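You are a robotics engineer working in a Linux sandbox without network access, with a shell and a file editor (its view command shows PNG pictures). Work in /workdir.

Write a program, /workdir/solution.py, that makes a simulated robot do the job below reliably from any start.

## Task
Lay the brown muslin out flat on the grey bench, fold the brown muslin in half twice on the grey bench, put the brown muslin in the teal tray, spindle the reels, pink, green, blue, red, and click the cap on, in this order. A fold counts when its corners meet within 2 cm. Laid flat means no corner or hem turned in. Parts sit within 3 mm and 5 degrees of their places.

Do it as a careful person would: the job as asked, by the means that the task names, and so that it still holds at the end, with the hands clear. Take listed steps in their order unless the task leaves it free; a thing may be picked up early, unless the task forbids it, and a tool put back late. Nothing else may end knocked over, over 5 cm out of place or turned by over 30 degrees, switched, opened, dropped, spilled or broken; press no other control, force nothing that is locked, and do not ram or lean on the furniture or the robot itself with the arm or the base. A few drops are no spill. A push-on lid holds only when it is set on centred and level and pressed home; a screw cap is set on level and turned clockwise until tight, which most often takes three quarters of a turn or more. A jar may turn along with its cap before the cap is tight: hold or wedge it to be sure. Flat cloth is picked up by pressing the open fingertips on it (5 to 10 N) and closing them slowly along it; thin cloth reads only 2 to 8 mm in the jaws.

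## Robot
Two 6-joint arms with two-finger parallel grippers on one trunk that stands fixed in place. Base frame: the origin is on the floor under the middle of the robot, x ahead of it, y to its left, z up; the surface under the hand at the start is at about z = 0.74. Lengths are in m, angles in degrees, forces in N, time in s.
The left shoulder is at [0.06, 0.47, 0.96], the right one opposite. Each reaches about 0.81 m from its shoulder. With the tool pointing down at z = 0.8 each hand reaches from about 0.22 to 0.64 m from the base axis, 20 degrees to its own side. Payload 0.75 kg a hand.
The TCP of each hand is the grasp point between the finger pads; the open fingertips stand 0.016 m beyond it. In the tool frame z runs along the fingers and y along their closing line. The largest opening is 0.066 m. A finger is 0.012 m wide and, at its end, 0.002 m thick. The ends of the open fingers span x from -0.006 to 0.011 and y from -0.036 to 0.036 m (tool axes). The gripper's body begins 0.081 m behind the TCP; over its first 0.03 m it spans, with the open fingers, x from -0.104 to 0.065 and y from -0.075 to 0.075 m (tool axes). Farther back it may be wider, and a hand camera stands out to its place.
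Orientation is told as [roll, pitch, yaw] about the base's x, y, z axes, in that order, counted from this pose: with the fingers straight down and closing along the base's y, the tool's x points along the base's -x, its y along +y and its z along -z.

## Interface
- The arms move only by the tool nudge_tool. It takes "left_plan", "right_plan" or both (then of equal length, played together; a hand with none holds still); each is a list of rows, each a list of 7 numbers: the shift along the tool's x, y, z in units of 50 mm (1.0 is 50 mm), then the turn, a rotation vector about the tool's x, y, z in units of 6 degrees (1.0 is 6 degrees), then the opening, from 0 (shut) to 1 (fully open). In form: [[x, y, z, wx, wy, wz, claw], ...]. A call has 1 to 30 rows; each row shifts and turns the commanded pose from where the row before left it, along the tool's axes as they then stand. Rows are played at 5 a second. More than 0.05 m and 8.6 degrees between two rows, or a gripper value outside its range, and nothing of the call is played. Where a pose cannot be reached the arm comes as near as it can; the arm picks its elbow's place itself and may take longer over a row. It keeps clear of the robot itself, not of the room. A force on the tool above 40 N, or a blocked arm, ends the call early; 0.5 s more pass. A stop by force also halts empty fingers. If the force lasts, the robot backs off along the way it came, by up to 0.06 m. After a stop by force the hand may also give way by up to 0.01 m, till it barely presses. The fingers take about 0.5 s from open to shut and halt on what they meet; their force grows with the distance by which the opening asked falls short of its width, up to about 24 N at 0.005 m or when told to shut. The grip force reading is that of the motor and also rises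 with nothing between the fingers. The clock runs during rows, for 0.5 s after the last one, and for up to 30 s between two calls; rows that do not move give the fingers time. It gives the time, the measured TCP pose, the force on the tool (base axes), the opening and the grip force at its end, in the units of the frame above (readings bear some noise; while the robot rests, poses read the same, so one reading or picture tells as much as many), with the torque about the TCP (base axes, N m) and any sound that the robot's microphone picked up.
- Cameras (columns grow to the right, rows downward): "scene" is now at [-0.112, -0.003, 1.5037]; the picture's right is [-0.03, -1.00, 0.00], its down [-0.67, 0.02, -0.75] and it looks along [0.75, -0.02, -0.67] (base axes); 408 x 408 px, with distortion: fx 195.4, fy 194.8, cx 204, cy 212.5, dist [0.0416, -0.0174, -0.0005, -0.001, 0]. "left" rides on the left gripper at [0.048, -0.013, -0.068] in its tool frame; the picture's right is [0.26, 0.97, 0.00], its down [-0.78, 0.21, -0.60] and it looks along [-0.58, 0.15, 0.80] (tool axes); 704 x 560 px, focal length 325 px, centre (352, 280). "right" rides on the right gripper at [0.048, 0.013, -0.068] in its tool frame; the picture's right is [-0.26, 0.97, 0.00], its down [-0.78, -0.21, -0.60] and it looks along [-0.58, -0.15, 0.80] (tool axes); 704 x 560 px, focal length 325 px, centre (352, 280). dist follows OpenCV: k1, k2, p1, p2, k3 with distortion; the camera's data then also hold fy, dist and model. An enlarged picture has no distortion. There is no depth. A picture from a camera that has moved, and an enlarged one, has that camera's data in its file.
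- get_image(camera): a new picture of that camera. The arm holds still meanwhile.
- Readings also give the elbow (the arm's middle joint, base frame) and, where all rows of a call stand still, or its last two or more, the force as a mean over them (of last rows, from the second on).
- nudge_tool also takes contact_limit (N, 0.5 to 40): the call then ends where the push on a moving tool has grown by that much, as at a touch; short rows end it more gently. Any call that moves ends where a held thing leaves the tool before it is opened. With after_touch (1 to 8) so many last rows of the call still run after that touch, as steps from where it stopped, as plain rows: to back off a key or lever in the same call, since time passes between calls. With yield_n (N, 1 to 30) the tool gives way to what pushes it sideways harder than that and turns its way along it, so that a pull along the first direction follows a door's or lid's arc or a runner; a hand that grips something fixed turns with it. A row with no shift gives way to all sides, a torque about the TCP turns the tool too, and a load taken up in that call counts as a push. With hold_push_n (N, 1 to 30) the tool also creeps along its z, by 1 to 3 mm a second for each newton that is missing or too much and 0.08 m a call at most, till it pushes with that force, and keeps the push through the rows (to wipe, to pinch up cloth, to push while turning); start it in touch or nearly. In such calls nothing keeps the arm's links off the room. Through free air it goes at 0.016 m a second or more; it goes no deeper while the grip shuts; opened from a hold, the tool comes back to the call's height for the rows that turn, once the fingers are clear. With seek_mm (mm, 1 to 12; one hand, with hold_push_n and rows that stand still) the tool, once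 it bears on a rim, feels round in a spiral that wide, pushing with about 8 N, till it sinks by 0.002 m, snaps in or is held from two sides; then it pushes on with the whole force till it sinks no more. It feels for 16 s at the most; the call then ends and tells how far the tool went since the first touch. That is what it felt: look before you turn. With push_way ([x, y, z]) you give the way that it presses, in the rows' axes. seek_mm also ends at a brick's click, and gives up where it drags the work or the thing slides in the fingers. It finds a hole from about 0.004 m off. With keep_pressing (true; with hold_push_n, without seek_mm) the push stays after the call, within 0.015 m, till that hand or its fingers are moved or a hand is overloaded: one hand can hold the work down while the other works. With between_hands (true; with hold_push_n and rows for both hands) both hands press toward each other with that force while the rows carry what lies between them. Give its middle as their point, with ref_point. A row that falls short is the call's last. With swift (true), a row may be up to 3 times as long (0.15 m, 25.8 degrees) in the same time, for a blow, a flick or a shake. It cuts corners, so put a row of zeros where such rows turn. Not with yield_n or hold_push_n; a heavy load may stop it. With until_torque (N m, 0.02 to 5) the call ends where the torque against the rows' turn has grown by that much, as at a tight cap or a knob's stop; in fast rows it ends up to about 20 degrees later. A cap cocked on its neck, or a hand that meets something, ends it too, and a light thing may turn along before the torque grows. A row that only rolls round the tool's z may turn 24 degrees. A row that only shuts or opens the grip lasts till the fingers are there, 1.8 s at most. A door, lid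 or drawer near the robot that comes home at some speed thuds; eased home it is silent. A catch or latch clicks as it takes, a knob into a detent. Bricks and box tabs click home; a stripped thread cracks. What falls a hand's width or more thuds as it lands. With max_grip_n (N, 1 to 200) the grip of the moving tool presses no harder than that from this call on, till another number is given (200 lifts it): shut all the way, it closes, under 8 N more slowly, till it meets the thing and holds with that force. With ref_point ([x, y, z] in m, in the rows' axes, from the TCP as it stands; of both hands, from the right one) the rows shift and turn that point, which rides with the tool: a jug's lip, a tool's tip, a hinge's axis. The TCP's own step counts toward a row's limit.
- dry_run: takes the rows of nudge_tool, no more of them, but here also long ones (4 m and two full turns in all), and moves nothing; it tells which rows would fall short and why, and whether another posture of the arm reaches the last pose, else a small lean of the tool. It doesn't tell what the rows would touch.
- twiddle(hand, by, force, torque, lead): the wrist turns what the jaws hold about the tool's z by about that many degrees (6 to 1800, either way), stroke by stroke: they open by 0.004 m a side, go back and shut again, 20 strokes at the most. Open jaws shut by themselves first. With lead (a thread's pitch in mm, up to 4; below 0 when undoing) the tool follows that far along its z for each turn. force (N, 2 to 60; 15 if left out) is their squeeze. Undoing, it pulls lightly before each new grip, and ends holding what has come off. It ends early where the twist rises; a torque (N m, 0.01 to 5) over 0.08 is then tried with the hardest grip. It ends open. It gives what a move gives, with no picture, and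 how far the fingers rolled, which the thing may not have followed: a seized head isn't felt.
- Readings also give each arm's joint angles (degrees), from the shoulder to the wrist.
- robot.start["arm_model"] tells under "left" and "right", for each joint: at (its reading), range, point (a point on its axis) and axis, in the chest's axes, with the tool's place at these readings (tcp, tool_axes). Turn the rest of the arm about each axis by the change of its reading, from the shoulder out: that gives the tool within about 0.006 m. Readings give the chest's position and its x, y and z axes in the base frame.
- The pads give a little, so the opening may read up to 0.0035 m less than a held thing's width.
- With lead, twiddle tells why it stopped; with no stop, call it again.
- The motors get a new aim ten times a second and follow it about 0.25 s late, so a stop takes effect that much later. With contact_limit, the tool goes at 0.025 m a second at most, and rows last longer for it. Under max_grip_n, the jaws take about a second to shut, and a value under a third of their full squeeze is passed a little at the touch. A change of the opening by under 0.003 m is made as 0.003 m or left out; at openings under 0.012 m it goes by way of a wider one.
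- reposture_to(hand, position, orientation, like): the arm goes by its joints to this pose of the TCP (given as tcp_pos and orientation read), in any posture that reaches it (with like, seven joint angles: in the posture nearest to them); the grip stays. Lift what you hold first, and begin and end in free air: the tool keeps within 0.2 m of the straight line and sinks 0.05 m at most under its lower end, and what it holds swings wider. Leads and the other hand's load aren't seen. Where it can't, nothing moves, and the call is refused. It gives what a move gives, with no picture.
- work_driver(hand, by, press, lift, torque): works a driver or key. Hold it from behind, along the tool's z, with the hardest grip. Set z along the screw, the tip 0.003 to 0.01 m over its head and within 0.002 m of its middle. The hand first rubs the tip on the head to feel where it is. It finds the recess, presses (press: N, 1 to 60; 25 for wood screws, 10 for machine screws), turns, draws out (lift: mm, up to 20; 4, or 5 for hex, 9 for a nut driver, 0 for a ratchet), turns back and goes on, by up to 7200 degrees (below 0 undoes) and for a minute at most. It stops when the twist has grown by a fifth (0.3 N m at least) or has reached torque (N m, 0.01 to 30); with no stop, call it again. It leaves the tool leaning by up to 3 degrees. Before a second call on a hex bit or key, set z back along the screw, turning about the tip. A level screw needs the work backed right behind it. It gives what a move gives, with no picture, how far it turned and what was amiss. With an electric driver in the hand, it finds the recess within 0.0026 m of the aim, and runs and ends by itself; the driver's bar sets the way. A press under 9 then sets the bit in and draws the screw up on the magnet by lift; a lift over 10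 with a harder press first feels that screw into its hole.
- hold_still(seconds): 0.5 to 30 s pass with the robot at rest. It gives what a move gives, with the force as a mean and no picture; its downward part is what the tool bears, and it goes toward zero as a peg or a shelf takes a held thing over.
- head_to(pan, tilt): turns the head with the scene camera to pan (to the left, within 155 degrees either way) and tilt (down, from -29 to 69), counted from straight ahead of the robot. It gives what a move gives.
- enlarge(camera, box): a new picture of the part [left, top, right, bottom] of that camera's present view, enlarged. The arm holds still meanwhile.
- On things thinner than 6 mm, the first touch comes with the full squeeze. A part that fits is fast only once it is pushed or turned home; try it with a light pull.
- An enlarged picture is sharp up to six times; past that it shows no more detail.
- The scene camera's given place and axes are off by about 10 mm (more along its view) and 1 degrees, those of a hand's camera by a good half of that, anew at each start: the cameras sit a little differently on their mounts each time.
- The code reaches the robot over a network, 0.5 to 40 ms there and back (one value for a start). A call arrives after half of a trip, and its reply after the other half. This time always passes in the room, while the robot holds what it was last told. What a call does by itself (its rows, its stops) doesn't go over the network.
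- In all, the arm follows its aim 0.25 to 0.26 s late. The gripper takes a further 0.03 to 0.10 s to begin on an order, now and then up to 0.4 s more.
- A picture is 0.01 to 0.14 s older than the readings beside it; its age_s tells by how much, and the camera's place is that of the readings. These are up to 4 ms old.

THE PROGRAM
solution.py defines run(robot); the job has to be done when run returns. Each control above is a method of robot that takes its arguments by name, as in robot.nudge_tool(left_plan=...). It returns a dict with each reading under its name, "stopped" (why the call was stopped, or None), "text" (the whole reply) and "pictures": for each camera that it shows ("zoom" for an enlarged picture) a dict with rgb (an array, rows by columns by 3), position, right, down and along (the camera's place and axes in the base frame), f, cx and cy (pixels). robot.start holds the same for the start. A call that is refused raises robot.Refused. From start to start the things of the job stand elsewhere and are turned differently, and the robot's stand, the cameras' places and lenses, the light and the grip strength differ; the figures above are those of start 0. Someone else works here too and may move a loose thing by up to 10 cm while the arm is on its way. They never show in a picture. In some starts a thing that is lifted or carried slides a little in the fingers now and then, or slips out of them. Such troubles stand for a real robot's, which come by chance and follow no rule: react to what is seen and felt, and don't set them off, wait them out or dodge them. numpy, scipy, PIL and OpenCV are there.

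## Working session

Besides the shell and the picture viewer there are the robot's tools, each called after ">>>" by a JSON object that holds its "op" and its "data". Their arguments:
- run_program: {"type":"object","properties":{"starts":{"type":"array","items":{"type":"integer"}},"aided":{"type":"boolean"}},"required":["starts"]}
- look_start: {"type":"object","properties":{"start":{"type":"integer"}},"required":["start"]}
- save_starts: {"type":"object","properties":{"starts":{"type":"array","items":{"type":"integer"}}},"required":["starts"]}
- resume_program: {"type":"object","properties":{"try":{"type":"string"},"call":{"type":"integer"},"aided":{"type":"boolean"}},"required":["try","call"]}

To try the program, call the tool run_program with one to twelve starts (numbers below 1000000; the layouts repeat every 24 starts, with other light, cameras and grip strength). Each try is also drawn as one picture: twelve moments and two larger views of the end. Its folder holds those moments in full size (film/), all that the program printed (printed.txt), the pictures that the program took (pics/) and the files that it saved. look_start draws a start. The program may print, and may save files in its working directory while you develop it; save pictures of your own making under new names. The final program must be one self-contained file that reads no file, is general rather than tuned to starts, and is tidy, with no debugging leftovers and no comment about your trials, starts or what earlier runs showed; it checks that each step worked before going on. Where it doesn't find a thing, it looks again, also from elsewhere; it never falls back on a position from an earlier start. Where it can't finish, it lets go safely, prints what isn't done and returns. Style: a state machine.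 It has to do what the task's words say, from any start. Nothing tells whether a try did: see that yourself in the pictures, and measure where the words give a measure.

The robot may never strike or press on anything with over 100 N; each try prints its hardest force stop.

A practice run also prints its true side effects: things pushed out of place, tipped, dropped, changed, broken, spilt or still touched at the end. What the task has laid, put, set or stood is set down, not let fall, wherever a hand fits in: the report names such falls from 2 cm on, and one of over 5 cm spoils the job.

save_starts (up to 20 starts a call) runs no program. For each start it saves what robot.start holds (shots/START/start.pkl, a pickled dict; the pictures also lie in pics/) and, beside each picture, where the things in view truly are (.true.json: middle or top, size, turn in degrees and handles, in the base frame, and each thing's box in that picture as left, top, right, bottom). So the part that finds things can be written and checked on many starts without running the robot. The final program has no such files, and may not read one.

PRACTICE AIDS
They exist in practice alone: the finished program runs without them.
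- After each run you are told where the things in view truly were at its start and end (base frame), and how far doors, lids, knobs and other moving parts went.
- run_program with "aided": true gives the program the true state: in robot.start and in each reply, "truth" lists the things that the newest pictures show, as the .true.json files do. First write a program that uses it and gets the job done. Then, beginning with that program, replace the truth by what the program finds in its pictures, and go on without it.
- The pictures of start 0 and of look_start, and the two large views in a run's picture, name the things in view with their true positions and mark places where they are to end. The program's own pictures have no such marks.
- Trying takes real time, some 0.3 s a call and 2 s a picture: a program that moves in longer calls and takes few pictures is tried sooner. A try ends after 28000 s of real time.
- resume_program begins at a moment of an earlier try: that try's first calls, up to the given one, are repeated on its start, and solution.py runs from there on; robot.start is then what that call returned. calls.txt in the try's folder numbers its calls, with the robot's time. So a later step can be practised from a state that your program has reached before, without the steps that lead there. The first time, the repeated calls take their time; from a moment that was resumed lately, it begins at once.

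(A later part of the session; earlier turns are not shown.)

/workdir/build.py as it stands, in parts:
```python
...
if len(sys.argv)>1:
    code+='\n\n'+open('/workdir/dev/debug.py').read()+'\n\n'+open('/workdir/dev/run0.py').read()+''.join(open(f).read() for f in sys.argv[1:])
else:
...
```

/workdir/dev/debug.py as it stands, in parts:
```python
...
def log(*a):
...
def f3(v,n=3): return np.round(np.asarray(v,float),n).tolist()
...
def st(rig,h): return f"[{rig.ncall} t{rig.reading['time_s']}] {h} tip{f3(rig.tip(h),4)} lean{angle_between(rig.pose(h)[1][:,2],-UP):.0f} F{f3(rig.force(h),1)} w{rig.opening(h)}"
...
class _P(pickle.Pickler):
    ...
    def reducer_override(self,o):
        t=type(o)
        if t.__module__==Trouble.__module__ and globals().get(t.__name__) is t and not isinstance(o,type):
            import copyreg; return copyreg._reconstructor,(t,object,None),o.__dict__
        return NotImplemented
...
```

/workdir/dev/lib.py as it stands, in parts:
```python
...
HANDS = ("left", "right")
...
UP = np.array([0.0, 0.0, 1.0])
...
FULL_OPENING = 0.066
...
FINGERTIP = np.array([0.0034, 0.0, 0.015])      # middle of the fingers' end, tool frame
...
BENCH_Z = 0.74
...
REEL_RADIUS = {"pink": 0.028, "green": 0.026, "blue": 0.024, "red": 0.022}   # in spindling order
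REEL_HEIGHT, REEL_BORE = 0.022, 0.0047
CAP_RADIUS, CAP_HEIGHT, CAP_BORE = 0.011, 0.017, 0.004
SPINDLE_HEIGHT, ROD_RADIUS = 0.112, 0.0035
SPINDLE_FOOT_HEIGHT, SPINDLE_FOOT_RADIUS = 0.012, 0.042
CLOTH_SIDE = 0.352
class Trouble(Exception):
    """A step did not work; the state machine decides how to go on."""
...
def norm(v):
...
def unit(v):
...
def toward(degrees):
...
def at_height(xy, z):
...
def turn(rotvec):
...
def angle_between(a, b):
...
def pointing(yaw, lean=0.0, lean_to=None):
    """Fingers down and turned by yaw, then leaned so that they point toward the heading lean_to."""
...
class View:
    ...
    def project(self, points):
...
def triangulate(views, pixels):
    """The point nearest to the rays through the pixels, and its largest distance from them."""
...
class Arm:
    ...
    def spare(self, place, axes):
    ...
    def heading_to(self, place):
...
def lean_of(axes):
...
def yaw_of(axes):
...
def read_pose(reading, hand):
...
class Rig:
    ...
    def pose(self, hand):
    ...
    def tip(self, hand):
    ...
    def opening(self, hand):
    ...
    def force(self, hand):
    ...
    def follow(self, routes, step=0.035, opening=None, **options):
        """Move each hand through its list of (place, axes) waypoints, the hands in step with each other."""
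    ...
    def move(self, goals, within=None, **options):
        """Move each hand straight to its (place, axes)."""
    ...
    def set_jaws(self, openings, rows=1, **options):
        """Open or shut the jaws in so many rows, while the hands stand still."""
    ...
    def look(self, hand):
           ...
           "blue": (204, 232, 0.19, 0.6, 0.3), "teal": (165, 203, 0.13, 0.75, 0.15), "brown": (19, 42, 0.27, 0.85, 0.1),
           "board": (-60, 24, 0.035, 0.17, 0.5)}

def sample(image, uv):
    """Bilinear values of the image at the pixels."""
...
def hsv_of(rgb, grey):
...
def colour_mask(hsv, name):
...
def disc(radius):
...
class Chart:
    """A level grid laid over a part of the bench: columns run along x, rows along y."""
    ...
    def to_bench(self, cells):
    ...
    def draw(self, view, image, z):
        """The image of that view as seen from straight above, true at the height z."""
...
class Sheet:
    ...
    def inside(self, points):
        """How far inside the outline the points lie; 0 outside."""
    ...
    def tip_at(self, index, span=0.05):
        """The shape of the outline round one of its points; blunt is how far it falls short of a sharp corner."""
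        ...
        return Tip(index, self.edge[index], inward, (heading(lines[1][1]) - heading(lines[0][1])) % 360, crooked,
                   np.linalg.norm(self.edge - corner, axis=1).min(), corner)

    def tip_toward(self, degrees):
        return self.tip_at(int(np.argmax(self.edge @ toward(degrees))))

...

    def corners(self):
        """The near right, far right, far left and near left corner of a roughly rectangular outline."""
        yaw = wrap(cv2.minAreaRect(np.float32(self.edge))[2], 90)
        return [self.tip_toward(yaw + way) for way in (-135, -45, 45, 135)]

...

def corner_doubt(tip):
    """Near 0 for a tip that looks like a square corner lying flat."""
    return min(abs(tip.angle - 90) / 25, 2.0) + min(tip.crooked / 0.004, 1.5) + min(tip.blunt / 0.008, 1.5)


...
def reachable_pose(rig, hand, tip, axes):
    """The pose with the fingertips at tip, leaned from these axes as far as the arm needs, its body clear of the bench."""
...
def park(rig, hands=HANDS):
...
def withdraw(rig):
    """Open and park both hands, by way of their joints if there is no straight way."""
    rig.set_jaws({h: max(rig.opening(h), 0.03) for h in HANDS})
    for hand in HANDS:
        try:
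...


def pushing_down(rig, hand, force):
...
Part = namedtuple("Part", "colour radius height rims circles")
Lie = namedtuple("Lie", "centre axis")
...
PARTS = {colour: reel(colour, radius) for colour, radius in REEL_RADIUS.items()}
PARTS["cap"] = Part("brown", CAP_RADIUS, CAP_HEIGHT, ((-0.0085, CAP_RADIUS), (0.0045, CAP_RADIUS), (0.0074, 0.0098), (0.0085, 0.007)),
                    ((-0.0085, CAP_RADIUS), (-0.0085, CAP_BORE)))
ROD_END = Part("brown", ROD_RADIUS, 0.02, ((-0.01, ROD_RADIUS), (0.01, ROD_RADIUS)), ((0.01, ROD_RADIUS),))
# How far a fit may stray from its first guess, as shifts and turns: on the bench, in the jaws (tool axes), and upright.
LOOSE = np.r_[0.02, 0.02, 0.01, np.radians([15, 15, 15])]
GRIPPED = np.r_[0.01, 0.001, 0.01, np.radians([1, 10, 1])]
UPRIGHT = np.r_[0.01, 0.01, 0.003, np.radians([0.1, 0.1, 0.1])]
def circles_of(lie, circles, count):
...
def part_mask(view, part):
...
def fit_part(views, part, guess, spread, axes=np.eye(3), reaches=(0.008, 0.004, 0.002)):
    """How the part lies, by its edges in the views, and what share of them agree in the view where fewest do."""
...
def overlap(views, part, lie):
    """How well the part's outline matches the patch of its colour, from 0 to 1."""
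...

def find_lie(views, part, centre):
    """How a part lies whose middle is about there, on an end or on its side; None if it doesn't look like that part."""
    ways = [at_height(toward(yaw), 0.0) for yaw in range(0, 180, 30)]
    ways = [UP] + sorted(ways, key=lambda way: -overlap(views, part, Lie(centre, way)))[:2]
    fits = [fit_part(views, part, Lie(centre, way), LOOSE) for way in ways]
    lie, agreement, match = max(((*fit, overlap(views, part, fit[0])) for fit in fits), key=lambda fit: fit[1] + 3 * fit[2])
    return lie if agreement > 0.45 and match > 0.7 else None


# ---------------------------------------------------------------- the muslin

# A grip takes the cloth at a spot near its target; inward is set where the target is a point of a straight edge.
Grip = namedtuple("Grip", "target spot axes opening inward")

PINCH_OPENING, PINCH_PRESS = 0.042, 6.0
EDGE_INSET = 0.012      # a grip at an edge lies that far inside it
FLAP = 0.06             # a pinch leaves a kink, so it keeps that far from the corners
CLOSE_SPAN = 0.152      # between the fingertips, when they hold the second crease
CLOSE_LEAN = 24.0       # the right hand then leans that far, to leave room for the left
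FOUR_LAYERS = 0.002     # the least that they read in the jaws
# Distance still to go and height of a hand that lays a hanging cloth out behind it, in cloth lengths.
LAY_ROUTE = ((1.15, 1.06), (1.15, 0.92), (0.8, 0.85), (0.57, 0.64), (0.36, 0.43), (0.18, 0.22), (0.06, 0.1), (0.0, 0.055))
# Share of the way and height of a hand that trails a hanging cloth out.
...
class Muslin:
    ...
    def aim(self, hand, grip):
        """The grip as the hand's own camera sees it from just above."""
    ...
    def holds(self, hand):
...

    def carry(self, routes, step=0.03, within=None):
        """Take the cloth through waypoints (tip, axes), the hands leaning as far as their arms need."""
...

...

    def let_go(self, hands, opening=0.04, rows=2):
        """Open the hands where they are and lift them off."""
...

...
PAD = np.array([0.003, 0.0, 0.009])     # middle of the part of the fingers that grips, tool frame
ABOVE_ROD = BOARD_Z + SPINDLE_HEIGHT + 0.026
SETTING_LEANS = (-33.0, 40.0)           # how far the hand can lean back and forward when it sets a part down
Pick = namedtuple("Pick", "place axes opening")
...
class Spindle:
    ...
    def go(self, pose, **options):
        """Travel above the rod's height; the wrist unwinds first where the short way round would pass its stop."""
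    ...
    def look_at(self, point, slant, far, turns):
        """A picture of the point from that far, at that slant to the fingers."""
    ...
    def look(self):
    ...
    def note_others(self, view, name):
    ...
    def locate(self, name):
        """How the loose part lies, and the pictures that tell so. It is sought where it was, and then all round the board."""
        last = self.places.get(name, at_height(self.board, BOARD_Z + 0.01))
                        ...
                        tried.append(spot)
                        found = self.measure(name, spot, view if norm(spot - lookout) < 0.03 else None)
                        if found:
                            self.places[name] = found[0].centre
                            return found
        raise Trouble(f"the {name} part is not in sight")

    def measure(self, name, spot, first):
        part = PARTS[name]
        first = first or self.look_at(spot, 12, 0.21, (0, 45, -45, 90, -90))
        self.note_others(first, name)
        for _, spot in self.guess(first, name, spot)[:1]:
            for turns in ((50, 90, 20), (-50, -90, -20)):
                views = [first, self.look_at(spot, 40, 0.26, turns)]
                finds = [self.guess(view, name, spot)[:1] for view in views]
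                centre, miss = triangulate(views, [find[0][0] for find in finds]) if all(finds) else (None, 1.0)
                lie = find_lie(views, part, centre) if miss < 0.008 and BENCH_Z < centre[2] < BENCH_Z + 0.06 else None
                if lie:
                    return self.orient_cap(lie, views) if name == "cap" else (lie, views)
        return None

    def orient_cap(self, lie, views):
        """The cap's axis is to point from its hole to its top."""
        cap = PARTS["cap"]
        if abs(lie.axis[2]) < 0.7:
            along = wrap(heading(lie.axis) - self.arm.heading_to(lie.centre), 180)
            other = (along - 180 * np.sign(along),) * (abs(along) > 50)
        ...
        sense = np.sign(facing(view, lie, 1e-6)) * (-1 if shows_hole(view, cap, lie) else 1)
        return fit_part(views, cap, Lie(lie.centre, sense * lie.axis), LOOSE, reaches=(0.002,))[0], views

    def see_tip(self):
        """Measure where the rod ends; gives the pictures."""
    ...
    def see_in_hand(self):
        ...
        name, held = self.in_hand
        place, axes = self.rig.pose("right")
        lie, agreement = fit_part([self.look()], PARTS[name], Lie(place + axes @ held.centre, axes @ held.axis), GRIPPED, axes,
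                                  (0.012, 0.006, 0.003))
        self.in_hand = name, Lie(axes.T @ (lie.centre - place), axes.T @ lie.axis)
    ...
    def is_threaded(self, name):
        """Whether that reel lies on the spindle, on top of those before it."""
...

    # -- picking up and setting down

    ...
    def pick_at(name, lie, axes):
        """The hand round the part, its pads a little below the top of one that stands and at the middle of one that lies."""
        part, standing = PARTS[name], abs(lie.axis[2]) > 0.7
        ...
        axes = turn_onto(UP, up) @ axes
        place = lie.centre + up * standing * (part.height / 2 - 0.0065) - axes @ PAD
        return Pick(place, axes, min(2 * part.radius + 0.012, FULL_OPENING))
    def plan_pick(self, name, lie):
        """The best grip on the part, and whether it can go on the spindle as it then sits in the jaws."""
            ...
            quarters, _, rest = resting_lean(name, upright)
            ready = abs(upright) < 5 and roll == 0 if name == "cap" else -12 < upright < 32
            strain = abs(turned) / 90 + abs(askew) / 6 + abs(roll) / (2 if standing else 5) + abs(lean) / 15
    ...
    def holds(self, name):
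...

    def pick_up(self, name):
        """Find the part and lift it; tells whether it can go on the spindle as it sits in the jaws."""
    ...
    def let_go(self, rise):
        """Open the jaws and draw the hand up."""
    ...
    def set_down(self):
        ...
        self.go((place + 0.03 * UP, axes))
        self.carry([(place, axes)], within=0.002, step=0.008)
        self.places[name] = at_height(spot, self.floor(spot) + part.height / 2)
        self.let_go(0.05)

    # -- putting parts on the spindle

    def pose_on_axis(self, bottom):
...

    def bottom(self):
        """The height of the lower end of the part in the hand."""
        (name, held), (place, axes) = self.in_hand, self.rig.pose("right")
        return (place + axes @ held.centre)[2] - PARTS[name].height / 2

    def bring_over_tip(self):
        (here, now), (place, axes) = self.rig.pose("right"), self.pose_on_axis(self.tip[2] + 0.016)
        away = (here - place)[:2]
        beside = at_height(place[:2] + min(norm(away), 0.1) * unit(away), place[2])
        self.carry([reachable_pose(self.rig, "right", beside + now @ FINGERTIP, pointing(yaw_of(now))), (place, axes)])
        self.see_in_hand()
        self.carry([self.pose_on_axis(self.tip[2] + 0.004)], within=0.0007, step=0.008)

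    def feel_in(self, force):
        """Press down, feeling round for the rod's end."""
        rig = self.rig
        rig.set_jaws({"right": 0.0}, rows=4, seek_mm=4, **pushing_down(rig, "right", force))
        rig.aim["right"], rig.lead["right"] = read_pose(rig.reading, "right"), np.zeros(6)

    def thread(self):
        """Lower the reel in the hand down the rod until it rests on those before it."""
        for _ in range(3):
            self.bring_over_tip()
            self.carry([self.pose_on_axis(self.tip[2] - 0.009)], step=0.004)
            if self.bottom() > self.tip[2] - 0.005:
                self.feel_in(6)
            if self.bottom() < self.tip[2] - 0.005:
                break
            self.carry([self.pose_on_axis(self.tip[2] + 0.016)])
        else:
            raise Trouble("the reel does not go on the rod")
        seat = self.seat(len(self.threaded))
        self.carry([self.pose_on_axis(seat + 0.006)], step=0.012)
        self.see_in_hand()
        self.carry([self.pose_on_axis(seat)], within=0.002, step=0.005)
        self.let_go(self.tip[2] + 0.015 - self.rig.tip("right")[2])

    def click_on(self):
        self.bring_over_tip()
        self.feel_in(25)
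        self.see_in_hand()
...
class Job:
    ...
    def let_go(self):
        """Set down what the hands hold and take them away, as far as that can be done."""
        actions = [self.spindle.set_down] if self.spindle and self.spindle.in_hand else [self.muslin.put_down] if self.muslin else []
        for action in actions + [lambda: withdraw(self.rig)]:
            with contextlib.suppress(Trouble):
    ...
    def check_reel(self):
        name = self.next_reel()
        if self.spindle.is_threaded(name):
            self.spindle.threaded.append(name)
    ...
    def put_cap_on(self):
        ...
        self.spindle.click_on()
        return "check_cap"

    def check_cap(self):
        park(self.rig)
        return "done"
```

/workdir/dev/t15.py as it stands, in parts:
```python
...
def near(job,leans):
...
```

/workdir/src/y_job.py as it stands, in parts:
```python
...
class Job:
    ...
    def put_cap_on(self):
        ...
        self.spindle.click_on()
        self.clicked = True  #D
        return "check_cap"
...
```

```bash
cd /workdir; cp -r src /workdir/dev/src_114; python - <<'E'
import re
def sub(f,a,b,n=1):
    s=open(f).read(); assert s.count(a)>=1,(f,a); assert n==0 or s.count(a)==n,(f,a,s.count(a)); open(f,'w').write(s.replace(a,b))
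def cut(f,a,b,new):
    s=open(f).read(); i=s.index(a); j=s.index(b,i) if b else len(s); open(f,'w').write(s[:i]+new+s[j:])
A,C,E,F,G,H,Y=['src/'+x+'.py' for x in 'a_geometry c_vision e_handling f_parts g_muslin h_spindle y_job'.split()]
sub(A,'0.112, 0.0035','0.112, 0.004'); sub(A,'= 0.012, 0.042','= 0.014, 0.042')
sub(C,'''           "board": (-60''','''           "wood": (19, 42, 0.27, 0.85, 0.25), "board": (-60''')
sub(C,'''                   np.linalg.norm(self.edge - corner, axis=1).min(), corner)''','''                   np.linalg.norm(self.edge - corner, axis=1).min() * (self.inside(corner[None])[0] == 0), corner)''')
sub(C,'''    def tip_toward(self, degrees):
        return self.tip_at(int(np.argmax(self.edge @ toward(degrees))))''','''    def tip_toward(self, degrees, span=0.05):
        return self.tip_at(int(np.argmax(self.edge @ toward(degrees))), span)''')
sub(C,'def corners(self):','def corners(self, span=0.05):'); sub(C,'self.tip_toward(yaw + way) for','self.tip_toward(yaw + way, span) for')
s=open('dev/c_across.py.txt').read(); st=s[s.index('    def straddle_spot'):s.index('\n\ndef corner_doubt')]
sub(C,'\n\ndef corner_doubt','\n'+st+'\n\ndef corner_doubt')
sub(E,'rig.set_jaws({h: max(rig.opening(h), 0.03) for h in HANDS})','rig.set_jaws({h: np.clip(rig.opening(h) + 0.014, 0.03, FULL_OPENING) for h in HANDS})')
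# parts
sub(F,'Part("brown", CAP_RADIUS','Part("wood", CAP_RADIUS')
cut(F,'ROD_END =','# How far a fit','ROD_END = Part("wood", ROD_RADIUS, 0.002, ((-0.0012, ROD_RADIUS), (0.0, 0.003)), ((1e-6, 0.003),))\n')
cut(F,'def find_lie',None,'''def find_lie(views, part, centre):
    """How a part lies whose middle is about there, on an end or on its side, and how well it looks like that part."""
    level = [at_height(toward(yaw), 0.0) for yaw in range(0, 360, 30)]
    ways = [UP] + [unit(UP + 0.25 * way) for way in level[::3]]
    ways += level if part.colour == "wood" else sorted(level[:6], key=lambda way: -overlap(views, part, Lie(centre, way)))[:2]
    fits = [fit_part(views, part, Lie(centre, way), LOOSE) for way in ways]
    lie, agreement, match = max(((*fit, overlap(views, part, fit[0])) for fit in fits), key=lambda fit: fit[1] + 3 * fit[2])
    log('   lie', f3(lie.centre, 4), f3(lie.axis, 2), f3(agreement, 2), f3(match, 2))  #D
    return lie, agreement * (match > 0.7)


def guess_tip(views, near, within):
    """The end of the rod, as the small bright disc that both views show at the same spot; None if there is none."""
    chart, scores = Chart(near[:2] - within, near[:2] + within, 0.0005), []
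    for view in views:
        hsv = chart.draw(view, hsv_of(view.rgb, view.grey), near[2])
        inner, outer = (cv2.filter2D(hsv[..., 2] * colour_mask(hsv, "wood"), -1, disc(r) / disc(r).sum()) for r in (7, 14))
        scores.append(inner - outer)
    score = np.min(scores, 0)
    log('   tip score', f3(score.max(), 2))  #D
    return at_height(chart.to_bench(np.unravel_index(score.argmax(), score.shape)[::-1]), near[2]) if score.max() > 0.2 else None
''')
# spindle
cut(H,'    def measure(self','    def orient_cap','''    def measure(self, name, spot, first):
        """The lie of the part that seems to be at that spot, by two pictures; None if it is not that part."""
        first = first or self.look_at(spot, 12, 0.21, (0, 45, -45, 90, -90))
        self.note_others(first, name)
        best, enough = None, 0.55
        for _, spot in self.guess(first, name, spot)[:1]:
            for turns in ((50, 90, 20), (-50, -90, -20)):
                views = [first, self.look_at(spot, 40, 0.26, turns)]
                finds = [self.guess(view, name, spot)[:1] for view in views]
                centre, miss = triangulate(views, [find[0][0] for find in finds]) if all(finds) else (None, 1.0)
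                if miss < 0.008 and BENCH_Z < centre[2] < BENCH_Z + 0.06 and norm((centre - self.tip)[:2]) > 0.012:
                    lie, agreement = find_lie(views, PARTS[name], centre)
                    if agreement > enough:
                        best, enough = (lie, views), agreement
                if enough > 0.82:
                    break
        return best and (self.orient_cap(*best) if name == "cap" else best[0])

''')
sub(H,'reaches=(0.002,))[0], views','reaches=(0.002,))[0]')
sub(H,'"""How the loose part lies, and the pictures that tell so. It is sought','"""How the loose part lies. It is sought')
sub(H,'''                        found = self.measure(name, spot, view if norm(spot - lookout) < 0.03 else None)
                        if found:
                            self.places[name] = found[0].centre
                            return found''','''                        lie = self.measure(name, spot, view if norm(spot - lookout) < 0.03 else None)
                        if lie:
                            self.places[name] = lie.centre
                            return lie''')
cut(H,'    def see_tip','    # -- picking up','''    def look_at_tip(self, back=0.0):
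        return [self.look_at(self.tip, slant, far + back, (0,)) for slant, far in ((42, 0.16), (14, 0.125))]

    def see_tip(self):
        """Measure where the rod ends, from farther off if it is not where it was; gives the pictures."""
        for _ in range(2):
            views = self.look_at_tip()
            guess = guess_tip(views, self.tip, 0.04)
            if guess is not None:
                lie, agreement = fit_part(views, ROD_END, Lie(guess, UP), UPRIGHT, reaches=(0.002,))
                log('   tip', f3(lie.centre, 4), f3(agreement, 2))  #D
                if agreement > 0.5:
                    self.tip = lie.centre
                    return views
            guess = guess_tip(self.look_at_tip(0.06), self.tip, 0.13)
            self.tip = self.tip if guess is None else guess
        raise Trouble("the end of the spindle is not in sight")

    def see_in_hand(self):
        """Measure how the part sits in the jaws, where it may have slid or swung."""
        (name, held), (place, axes), view = self.in_hand, self.rig.pose("right"), self.look()
        fits = []
        for slid, swung in itertools.product((0.0, 0.005, -0.005), (0.0, 0.3, -0.3)):
            guess = Lie(place + axes @ (held.centre + slid * UP), axes @ turn([0.0, swung, 0.0]) @ held.axis)
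            fits.append(fit_part([view], PARTS[name], guess, GRIPPED, axes, (0.3 * PARTS[name].radius, 0.0025)))
            if fits[-1][1] > 0.88:
                break
        lie, agreement = max(fits, key=lambda fit: fit[1])
        log('   in hand', f3(axes.T @ (lie.centre - place) * 1000, 1), f3(axes.T @ lie.axis), f3(agreement, 2), len(fits), 'was', f3(held.centre * 1000, 1))  #D
        if agreement < 0.6:
            raise Trouble(f"the {name} part does not sit well in the jaws")
        self.in_hand = name, Lie(axes.T @ (lie.centre - place), axes.T @ lie.axis)

    def top_reel(self, views, count):
        """The middle of the uppermost of so many reels on the spindle, or None if it does not lie there."""
        part = PARTS[list(REEL_RADIUS)[count - 1]]
        place = Lie(at_height(self.tip, self.seat(count) - REEL_HEIGHT / 2), UP)
        ring = circles_of(place, [(REEL_HEIGHT / 2, 0.016)], 16)[0]
        if not all(sample(part_mask(view, part), view.project(ring)[:, None]).mean() > 0.6 for view in views):
            return None
        lie, agreement = fit_part(views, part, place, LOOSE)
        log('   threaded', count, f3((lie.centre - place.centre) * 1000, 1), f3(angle_between(lie.axis, UP), 1), f3(agreement, 2))  #D
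        return lie.centre if norm(lie.centre - place.centre) < 0.006 else None

    def cap_gap(self):
        """How far the cap stands above its seat on the rod, or None if it is not on the rod."""
        views = self.look_at_tip()
        reel = self.top_reel(views, len(self.threaded))
        seat = self.tip if reel is None else reel + UP * (self.tip[2] - self.seat(len(self.threaded)) + REEL_HEIGHT / 2)
        lie, agreement = max((fit_part(views, PARTS["cap"], Lie(seat + rise * UP, UP), LOOSE, reaches=(0.004, 0.002))
                              for rise in (0.0, 0.007)), key=lambda fit: fit[1])
        log('   cap', f3((lie.centre - seat) * 1000, 1), f3(angle_between(lie.axis, UP), 1), f3(agreement, 2))  #D
        if agreement < 0.6 or norm((lie.centre - seat)[:2]) > 0.005:
            return None
        self.tip = at_height(lie.centre, self.tip[2])
        return lie.centre[2] - seat[2]

''')
sub(H,'up * standing * (part.height / 2 - 0.0065) - axes @ PAD','up * (0.0045 if standing and name != "cap" else 0.0005) - axes @ PAD')
sub(H,'its pads a little below the top of one that stands and at the middle of one that lies.','its pads a little below the top of a standing reel, else at the middle.')
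sub(H,'''            ready = abs(upright) < 5 and roll == 0 if name == "cap" else -12 < upright < 32''','''            ready = -2 < upright < 5 and roll == 0 if name == "cap" else -2 < upright < 32''')
cut(H,'    def pick_up','    def carry','''    def lower(self, place, axes):
        """Come down to a pose where something may touch. The hand homes in just above it, so that it does not press."""
        return (self.rig.move({"right": (place + 0.005 * UP, axes)}, within=0.002, step=0.01)
                or self.rig.move({"right": (place, axes)}, step=0.005))

    def pick_up(self, name):
        """Find the part and lift it; tells whether it can go on the spindle as it sits in the jaws."""
        rig, lie = self.rig, self.locate(name)
        pick, ready = self.plan_pick(name, lie)
        log('  pick', name, 'yaw', round(yaw_of(pick.axes)), 'lean', round(lean_of(pick.axes)), ready)  #D
        above = -(PARTS[name].radius * (abs(lie.axis[2]) < 0.7) + 0.026) * pick.axes[:, 2]
        self.go((pick.place + above, pick.axes), opening={"right": pick.opening})
        seen, agreement = fit_part([self.look()], PARTS[name], lie, np.r_[0.002, 0.002, 0.001, np.radians([1.5] * 3)],
                                   reaches=(0.005, 0.002))
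        log('   hover', f3((seen.centre - lie.centre) * 1000, 1), f3(agreement, 2))  #D
        if agreement < 0.6:
            raise Trouble(f"the {name} part is no longer where it was seen")
        place = pick.place + seen.centre - lie.centre
        stopped = rig.move({"right": (place + 0.75 * above, pick.axes)}, within=0.0015) or self.lower(place, pick.axes)
        if stopped or norm(rig.pose("right")[0] - place) > 0.006:
            raise Trouble(f"the fingers did not get round the {name} part")
        rig.set_jaws({"right": 0.0}, rows=3)
        log('   gripped', st(rig, 'right'))  #D
        if not self.holds(name):
            raise Trouble(f"the fingers missed the {name} part")
        place, axes = rig.pose("right")
        sense = 1 if name == "cap" or seen.axis[2] > 0 else -1
        self.in_hand = name, Lie(axes.T @ (seen.centre - place) * (1, 0, 1), unit(axes.T @ seen.axis * (sense, 0, sense)))
        self.carry([(place + 0.045 * UP, axes)], step=0.015)
        return ready

''')
cut(H,'    def carry','    def let_go','''    def check_hold(self, stopped):
        name = self.in_hand[0]
        if not self.holds(name):
            raise Trouble(f"the {name} part slipped out of the fingers")
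        if stopped:
            raise Trouble(f"the hand was stopped with the {name} part")

    def carry(self, route, **options):
        self.check_hold(self.rig.follow({"right": route}, **options))

''')
sub(H,"        self.carry([(place, axes)], within=0.002, step=0.008)\n","        self.check_hold(self.lower(place, axes))\n")
sub(H,'''    # -- putting parts on the spindle
''','''    def put_away(self):
        """After trouble: draw the part off the rod if it is on it, and set it down."""
        try:
            if self.in_hand and self.holds(self.in_hand[0]):
                if self.off_axis() < 0.02:
                    place, axes = self.rig.pose("right")
                    self.carry([(place + UP * max(self.tip[2] + 0.016 - self.bottom()[2], 0.0), axes)], step=0.012)
                self.set_down()
        finally:
            self.in_hand = None

    # -- putting parts on the spindle
''')
cut(H,'    def bottom(self)',None,'''    def bottom(self):
        """The middle of the lower end of the part in the hand."""
        (name, held), (place, axes) = self.in_hand, self.rig.pose("right")
        return place + axes @ (held.centre - held.axis * PARTS[name].height / 2)

    def off_axis(self):
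        return norm((self.bottom() - self.tip)[:2])

    def is_on_rod(self):
        return self.bottom()[2] < self.tip[2] - 0.004 and self.off_axis() < 0.005

    def approach(self):
        """Carry the part up beside the rod's end, and then over it."""
        (here, now), (place, axes) = self.rig.pose("right"), self.pose_on_axis(self.tip[2] + 0.016)
        away = (here - place)[:2]
        beside = at_height(place[:2] + min(norm(away), 0.1) * unit(away), place[2])
        self.carry([reachable_pose(self.rig, "right", beside + now @ FINGERTIP, pointing(yaw_of(now))), (place, axes)])

    def centre_over_tip(self):
        self.see_in_hand()
        goal = self.pose_on_axis(self.tip[2] + 0.005)
        if self.arm.spare(*goal) < -2 or lean_of(goal[1]) > (15 if self.in_hand[0] == "cap" else 40):
            raise Trouble(f"the {self.in_hand[0]} part has swung round in the jaws")
        for _ in range(5):
            self.carry([goal], step=0.008)
            if self.off_axis() < 0.0008:
                break
        log('   over', f3((self.bottom() - self.tip) * 1000, 1), f3(self.arm.spare(*goal), 0))  #D

    def feel_in(self, force):
        """Press down, feeling round for the rod's end, and on with that force until the part sinks no more."""
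        rig = self.rig
        rig.set_jaws({"right": 0.0}, rows=4, seek_mm=4, **pushing_down(rig, "right", force))
        rig.aim["right"], rig.lead["right"] = read_pose(rig.reading, "right"), np.zeros(6)
        log('   felt', f3((self.bottom() - self.tip) * 1000, 1), st(rig, 'right'), [l for l in rig.reading['text'].splitlines() if not l.startswith(('left', 'right', 'chest', 'head', 'time'))])  #D
        self.check_hold(None)

    def back_off(self):
        place, axes = self.rig.pose("right")
        self.carry([(place + UP * max(self.tip[2] + 0.016 - self.bottom()[2], 0.0), axes)], step=0.012)

    def thread(self):
        """Lower the reel in the hand down the rod until it rests on those before it."""
        self.approach()
        for _ in range(3):
            self.centre_over_tip()
            self.carry([self.pose_on_axis(self.tip[2] - 0.008)], step=0.004)
            log('   entered', f3((self.bottom() - self.tip) * 1000, 1), st(self.rig, 'right'))  #D
            if not self.is_on_rod() or self.rig.force("right")[2] > 7:
                self.feel_in(6)
            if self.is_on_rod():
                break
            self.back_off()
        else:
            raise Trouble("the reel does not go on the rod")
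        seat = self.seat(len(self.threaded))
        if self.bottom()[2] > seat + 0.006:
            self.check_hold(self.lower(*self.pose_on_axis(seat + 0.001)))
        log('   seated', f3((self.bottom() - at_height(self.tip, seat)) * 1000, 1), st(self.rig, 'right'))  #D
        self.let_go(self.tip[2] + 0.015 - self.rig.tip("right")[2])

    def click_on(self):
        """Press the cap in the hand on the rod's end. It is let go only once the picture shows it there."""
        self.approach()
        for _ in range(3):
            self.centre_over_tip()
            self.feel_in(CLICK_FORCE)
            self.see_in_hand()
            log('   cap bottom', f3((self.bottom() - self.tip) * 1000, 1))  #D
            if self.is_on_rod():
                self.let_go(0.04)
                return
            self.back_off()
        raise Trouble("the cap does not go on the rod")

    def press_cap(self, gap):
        """Press the cap home with the shut fingertips."""
        rig = self.rig
        place, axes = reachable_pose(rig, "right", self.tip + UP * (gap + CAP_HEIGHT / 2 + 0.003), pointing(self.arm.heading_to(self.tip)))
        self.go((place + 0.02 * UP, axes), opening={"right": 0.0})
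        self.lower(place, axes)
        rig.set_jaws({"right": 0.0}, rows=12, **pushing_down(rig, "right", CLICK_FORCE))
        log('   pressed', st(rig, 'right'))  #D
        rig.aim["right"], rig.lead["right"] = read_pose(rig.reading, "right"), np.zeros(6)
        rig.move({"right": (place + 0.03 * UP, axes)}, step=0.015)
''')
sub(H,'''                    place, axes = self.rig.pose("right")
                    self.carry([(place + UP * max(self.tip[2] + 0.016 - self.bottom()[2], 0.0), axes)], step=0.012)
                self.set_down()''','''                    self.back_off()
                self.set_down()''')
sub(H,'SETTING_LEANS = (','CLICK_FORCE = 26.0\nSETTING_LEANS = (')
# job
cut(Y,'        actions = [self.spindle','        for action in','''        phase = self.STATES[self.state][2]
        actions = [] if self.muslin is None else [self.muslin.put_down] if phase < 4 else [self.spindle.put_away]
''')
sub(Y,'''        if self.spindle.is_threaded(name):''','''        if self.spindle.top_reel(self.spindle.see_tip(), len(self.spindle.threaded) + 1) is not None:''')
cut(Y,"        self.clicked = True",None,'''        return "check_cap"

    def check_cap(self):
        gap = self.spindle.cap_gap()
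        if gap is None:
            self.spindle.see_tip()
            return "put_cap_on"
        if gap > 0.003:
            self.trouble = "the cap is not home"
            self.spindle.press_cap(gap)
            return "check_cap"
        park(self.rig)
        return "done"
''')
sub('dev/debug.py',"and not isinstance(o,type):\n            import copyreg","and not isinstance(o,(type,tuple)):\n            import copyreg")
E
sed -n '/def solve/,$p' src/d_calibration.py | head -90; grep -h -m1 '^' runs/11[0-4]_start*/log.txt | cut -c1-60 | head -40
```

```text
    def solve(self):
        """Fit everything, from coarse to fine; tells for each camera what share of its measurements agree."""
        for hand in HANDS:
            self.measure_fingers(hand)
        self.group_shots()
        for camera, (index, *_) in self.groups.items():
            self.rig.grey[camera] = np.median([bench_grey(self.shots[i]["view"]) for i in index], 0)
        self.board, self.tray, self.bench = np.zeros((3, 3))
        self.adjust(6.0, {})
        self.board, self.tray = self.guess_board(self.shots[0]["view"]), guess_tray(self.shots[0]["view"])
        self.adjust(4.0, {"tray": 45})
        self.adjust(1.5, {"tray": 20, "board": 10})
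        self.adjust(0.8, {"tray": 8, "board": 5})
        self.guess_bench()
        self.adjust(0.6, {"tray": 4, "board": 3, "bench": 6})
        return self.adjust(0.4, {"tray": 3, "board": 2, "bench": 2})
{'left': 0.9373737373737374, 'right': 0.9238410596026491, 's
{'left': 0.9116541353383458, 'right': 0.8817034700315457, 's
{'left': 0.9199255121042831, 'right': 0.8991097922848664, 's
{'left': 0.9112318840579711, 'right': 0.899390243902439, 'sc
{'left': 0.9354838709677419, 'right': 0.9487179487179487, 's
{'left': 0.9005736137667304, 'right': 0.9345637583892618, 's
{'left': 0.8416988416988417, 'right': 0.8419182948490231, 's
{'left': 0.8403846153846154, 'right': 0.8822495606326889, 's
restore /workdir/runs/110_start1/ck_0158_spread.pkl 0.0004
restore /workdir/runs/110_start1/ck_0158_spread.pkl 0.0004
{'left': 0.9461077844311377, 'right': 0.9304635761589404, 's
{'left': 0.911487758945386, 'right': 0.8945686900958466, 'sc
{'left': 0.8979591836734694, 'right': 0.9362962962962963, 's
{'left': 0.8939670932358318, 'right': 0.922824302134647, 'sc
{'left': 0.903353057199211, 'right': 0.9324324324324325, 'sc
{'left': 0.8390151515151515, 'right': 0.7841726618705036, 's
{'left': 0.9007936507936508, 'right': 0.9029605263157895, 's
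{'left': 0.9182509505703422, 'right': 0.8751974723538705, 's
{'left': 0.9383177570093458, 'right': 0.9035608308605341, 's
{'left': 0.8892921960072595, 'right': 0.921311475409836, 'sc
{'left': 0.9073724007561437, 'right': 0.8827067669172932, 's
   REACH left -1.3 [0.519, 0.061, 0.938]
{'left': 0.9240506329113924, 'right': 0.9115755627009646, 's
{'left': 0.9026717557251909, 'right': 0.9436392914653784, 's
{'left': 0.9025341130604289, 'right': 0.934453781512605, 'sc
   REACH left -1.7 [0.521, 0.073, 0.935]
{'left': 0.9180327868852459, 'right': 0.9210526315789473, 's
{'left': 0.8026819923371648, 'right': 0.8078994614003591, 's
```

```bash
cd /workdir; grep -h -m1 "^{'left" runs/1*_start*/log.txt | python -c "
import sys
v=sorted(min(eval(l[:l.index('}')+1]).values()) for l in sys.stdin); print(len(v),[round(x,2) for x in v[:12]])"; sed -n 1,110p src/d_calibration.py
```

```text
26 [0.75, 0.76, 0.76, 0.76, 0.77, 0.78, 0.78, 0.8, 0.8, 0.8, 0.81, 0.82]


# ---------------------------------------------------------------- finding the true poses of arms and cameras

# Where each hand looks from: the thing, the fingertips' place from it, the yaw and the lean.
SURVEY_VIEWS = {
    "right": (("reels", -0.04, -0.04, 0.2, 10, 0), ("reels", 0.03, -0.08, 0.2, 55, 5), ("reels", 0.1, -0.02, 0.2, 100, 0),
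              ("reels", -0.03, 0.02, 0.16, -10, 0), ("reels", -0.07, 0.13, 0.2, -50, 5), ("reels", 0.06, 0.16, 0.17, -70, 5),
              ("reels", 0.0, 0.25, 0.2, -75, 15), ("tray", -0.08, -0.22, 0.2, 60, 15), ("reels", -0.05, 0.08, 0.27, 0, 20)),
    "left": (("tray", -0.1, 0.15, 0.2, -45, 5), ("tray", 0.04, 0.19, 0.18, -100, 5), ("tray", -0.12, 0.0, 0.2, 5, 0),
             ("tray", -0.1, -0.15, 0.17, 45, 10), ("tray", 0.03, -0.2, 0.17, 75, 0), ("reels", 0.04, 0.24, 0.17, -100, 0),
             ("reels", -0.08, 0.17, 0.15, -55, 5), ("reels", -0.1, 0.13, 0.18, -10, 0), ("tray", -0.06, 0.03, 0.28, -30, 25))}


def finger_edges(opening, count):
    """Points on the outline of both fingers in the tool frame, and the outline's directions there."""
    points, tangents = [], []
    for side in (1, -1):
        for (a, b), (first, last) in zip(FINGER_EDGES, ((0.12, 0.7), (0.3, 0.7), (0.15, 1.0))):
            line = a + np.linspace(first, last, count)[:, None] * (b - a) + [0, opening / 2, 0]
            points.append(line * [1, side, 1])
            tangents.append(np.tile(unit(b - a) * [1, side, 1], (count, 1)))
    return np.concatenate(points), np.concatenate(tangents)


class Survey:
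    """Fits the errors of both arms and all cameras to pictures of the reels, the board and the bench's edges."""

    def __init__(self, rig):
        self.rig = rig
        self.shots = []
        self.fingers = {}
        self.holes = {}
        self.board = None       # x, y, yaw
        self.tray = None        # x, y, yaw
        self.bench = None       # front and right edge as distances from the origin, and yaw

    def take_pictures(self):
        """The scene camera finds the reels and the tray; then each hand looks at them from all sides."""
        rig = self.rig
        self.add("scene", rig.scene_view(at_height([[0.25, -0.55], [0.25, 0.55], [0.9, 0.0]], BENCH_Z)))
        reels = guess_reels(self.shots[0]["view"])
        if len(reels) < 3:
            raise Trouble("the reels are not in sight")
        middle = {"reels": np.mean(list(reels.values()), 0) + UP * REEL_HEIGHT / 2,
                  "tray": at_height(guess_tray(self.shots[0]["view"]), BENCH_Z + TRAY_HEIGHT)}
        self.add("scene", rig.scene_view(middle["reels"] + [0.04, 0.0, 0.0], 0.2))
        self.add("scene", rig.scene_view(middle["tray"], 0.2))
        for hand, views in SURVEY_VIEWS.items():
            for thing, dx, dy, dz, yaw, lean in views:
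                tip = middle[thing] + [dx, dy, dz - FINGERTIP[2]]
                axes = rig.arms[hand].leaned_to_reach(tip, pointing(yaw, lean))
                if axes is not None:
                    rig.move({hand: tip_pose(tip, axes)})
                    self.add(hand, rig.look(hand))
            rig.move({hand: PARKED[hand]})

    def add(self, camera, view):
        shot = {"camera": camera, "view": view, "hidden": None, "holes": {}}
        if camera != "scene":
            shot["pose"] = read_pose(self.rig.reading, camera)
            shot["joints"] = self.rig.arms[camera].joints(*shot["pose"])[:2]
        hsv = hsv_of(view.rgb, bench_grey(view))
        for name in REEL_RADIUS:
            pixel = find_reel_hole(view, hsv, name, self.holes.get(name), 0.09)
            if pixel is not None:
                shot["holes"][name] = pixel
                self.holes.setdefault(name, view.on_level(pixel, BOARD_Z + REEL_HEIGHT))
        self.shots.append(shot)

    def measure_fingers(self, hand):
        """The fingers are what stays dark in all pictures of a hand; their outline shows how the camera sits."""
        arm, shots = self.rig.arms[hand], [s for s in self.shots if s["camera"] == hand]
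        rgb = np.max([s["view"].rgb for s in shots], 0)
        grey = rgb.mean(2)
        dark = opened((grey < 0.5 * np.percentile(grey, 75)).astype(np.uint8), 1)
        for shot in shots:
            shot["hidden"] = cv2.dilate(dark, disc(3))
        view = shots[0]["view"].moved(*arm.mount)
        view.rgb = rgb
        points, tangents = finger_edges(self.rig.opening(hand), 8)
        tips = []
        for side, (mask, _, _) in zip((-1, 1), sorted(blobs(dark)[:2], key=lambda blob: blob[2][0])):
            edge = outline(mask)
            tips.append(edge[np.argmin(edge @ [1.2 * side, 1.0])])
        corners = (FINGER_EDGES[1, 0] + [0, self.rig.opening(hand) / 2, 0]) * [[1, -1, 1], [1, 1, 1]]
        spread = arm.ERROR_SPREAD[11:]

        def mounted(x):
            return view.moved(*arm.camera_mount(np.r_[np.zeros(11), x]))

        x = least_squares(lambda x: np.r_[(mounted(x).project(corners) - tips).ravel(), x / spread],
                          np.zeros(6), x_scale=spread).x
        for reach in (8, 4, 2):
            pixels, normals, found = find_edges(mounted(x), points, tangents, reach)
            x = least_squares(lambda x: np.r_[np.sum((mounted(x).project(points) - pixels) * normals, 1)[found] / 0.4,
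                                              x / spread], x, x_scale=spread, loss="soft_l1").x
        arm.errors[11:] = x
        self.fingers[hand] = view, points[found], pixels[found], normals[found]

    def guess_board(self, view):
        chart = Chart((0.15, -0.75), (0.95, 0.85), 0.004)
        hsv = chart.draw(view, hsv_of(view.rgb, bench_grey(view)), BOARD_Z)
        score = (colour_mask(hsv, "board") & (hsv[..., 2] < 0.9)) - 1.5 * ((hsv[..., 2] > 0.88) & (hsv[..., 1] < 0.1))
        middle = np.mean([p[:2] for p in self.holes.values()], 0)
        near = np.linalg.norm(chart.points(0.0)[..., :2] - middle, axis=-1) < 0.2
        return best_rectangle(chart, score, BOARD_SIZE, np.arange(-90, 90, 3.0), near)

    @staticmethod
    def board_edges(board):
```

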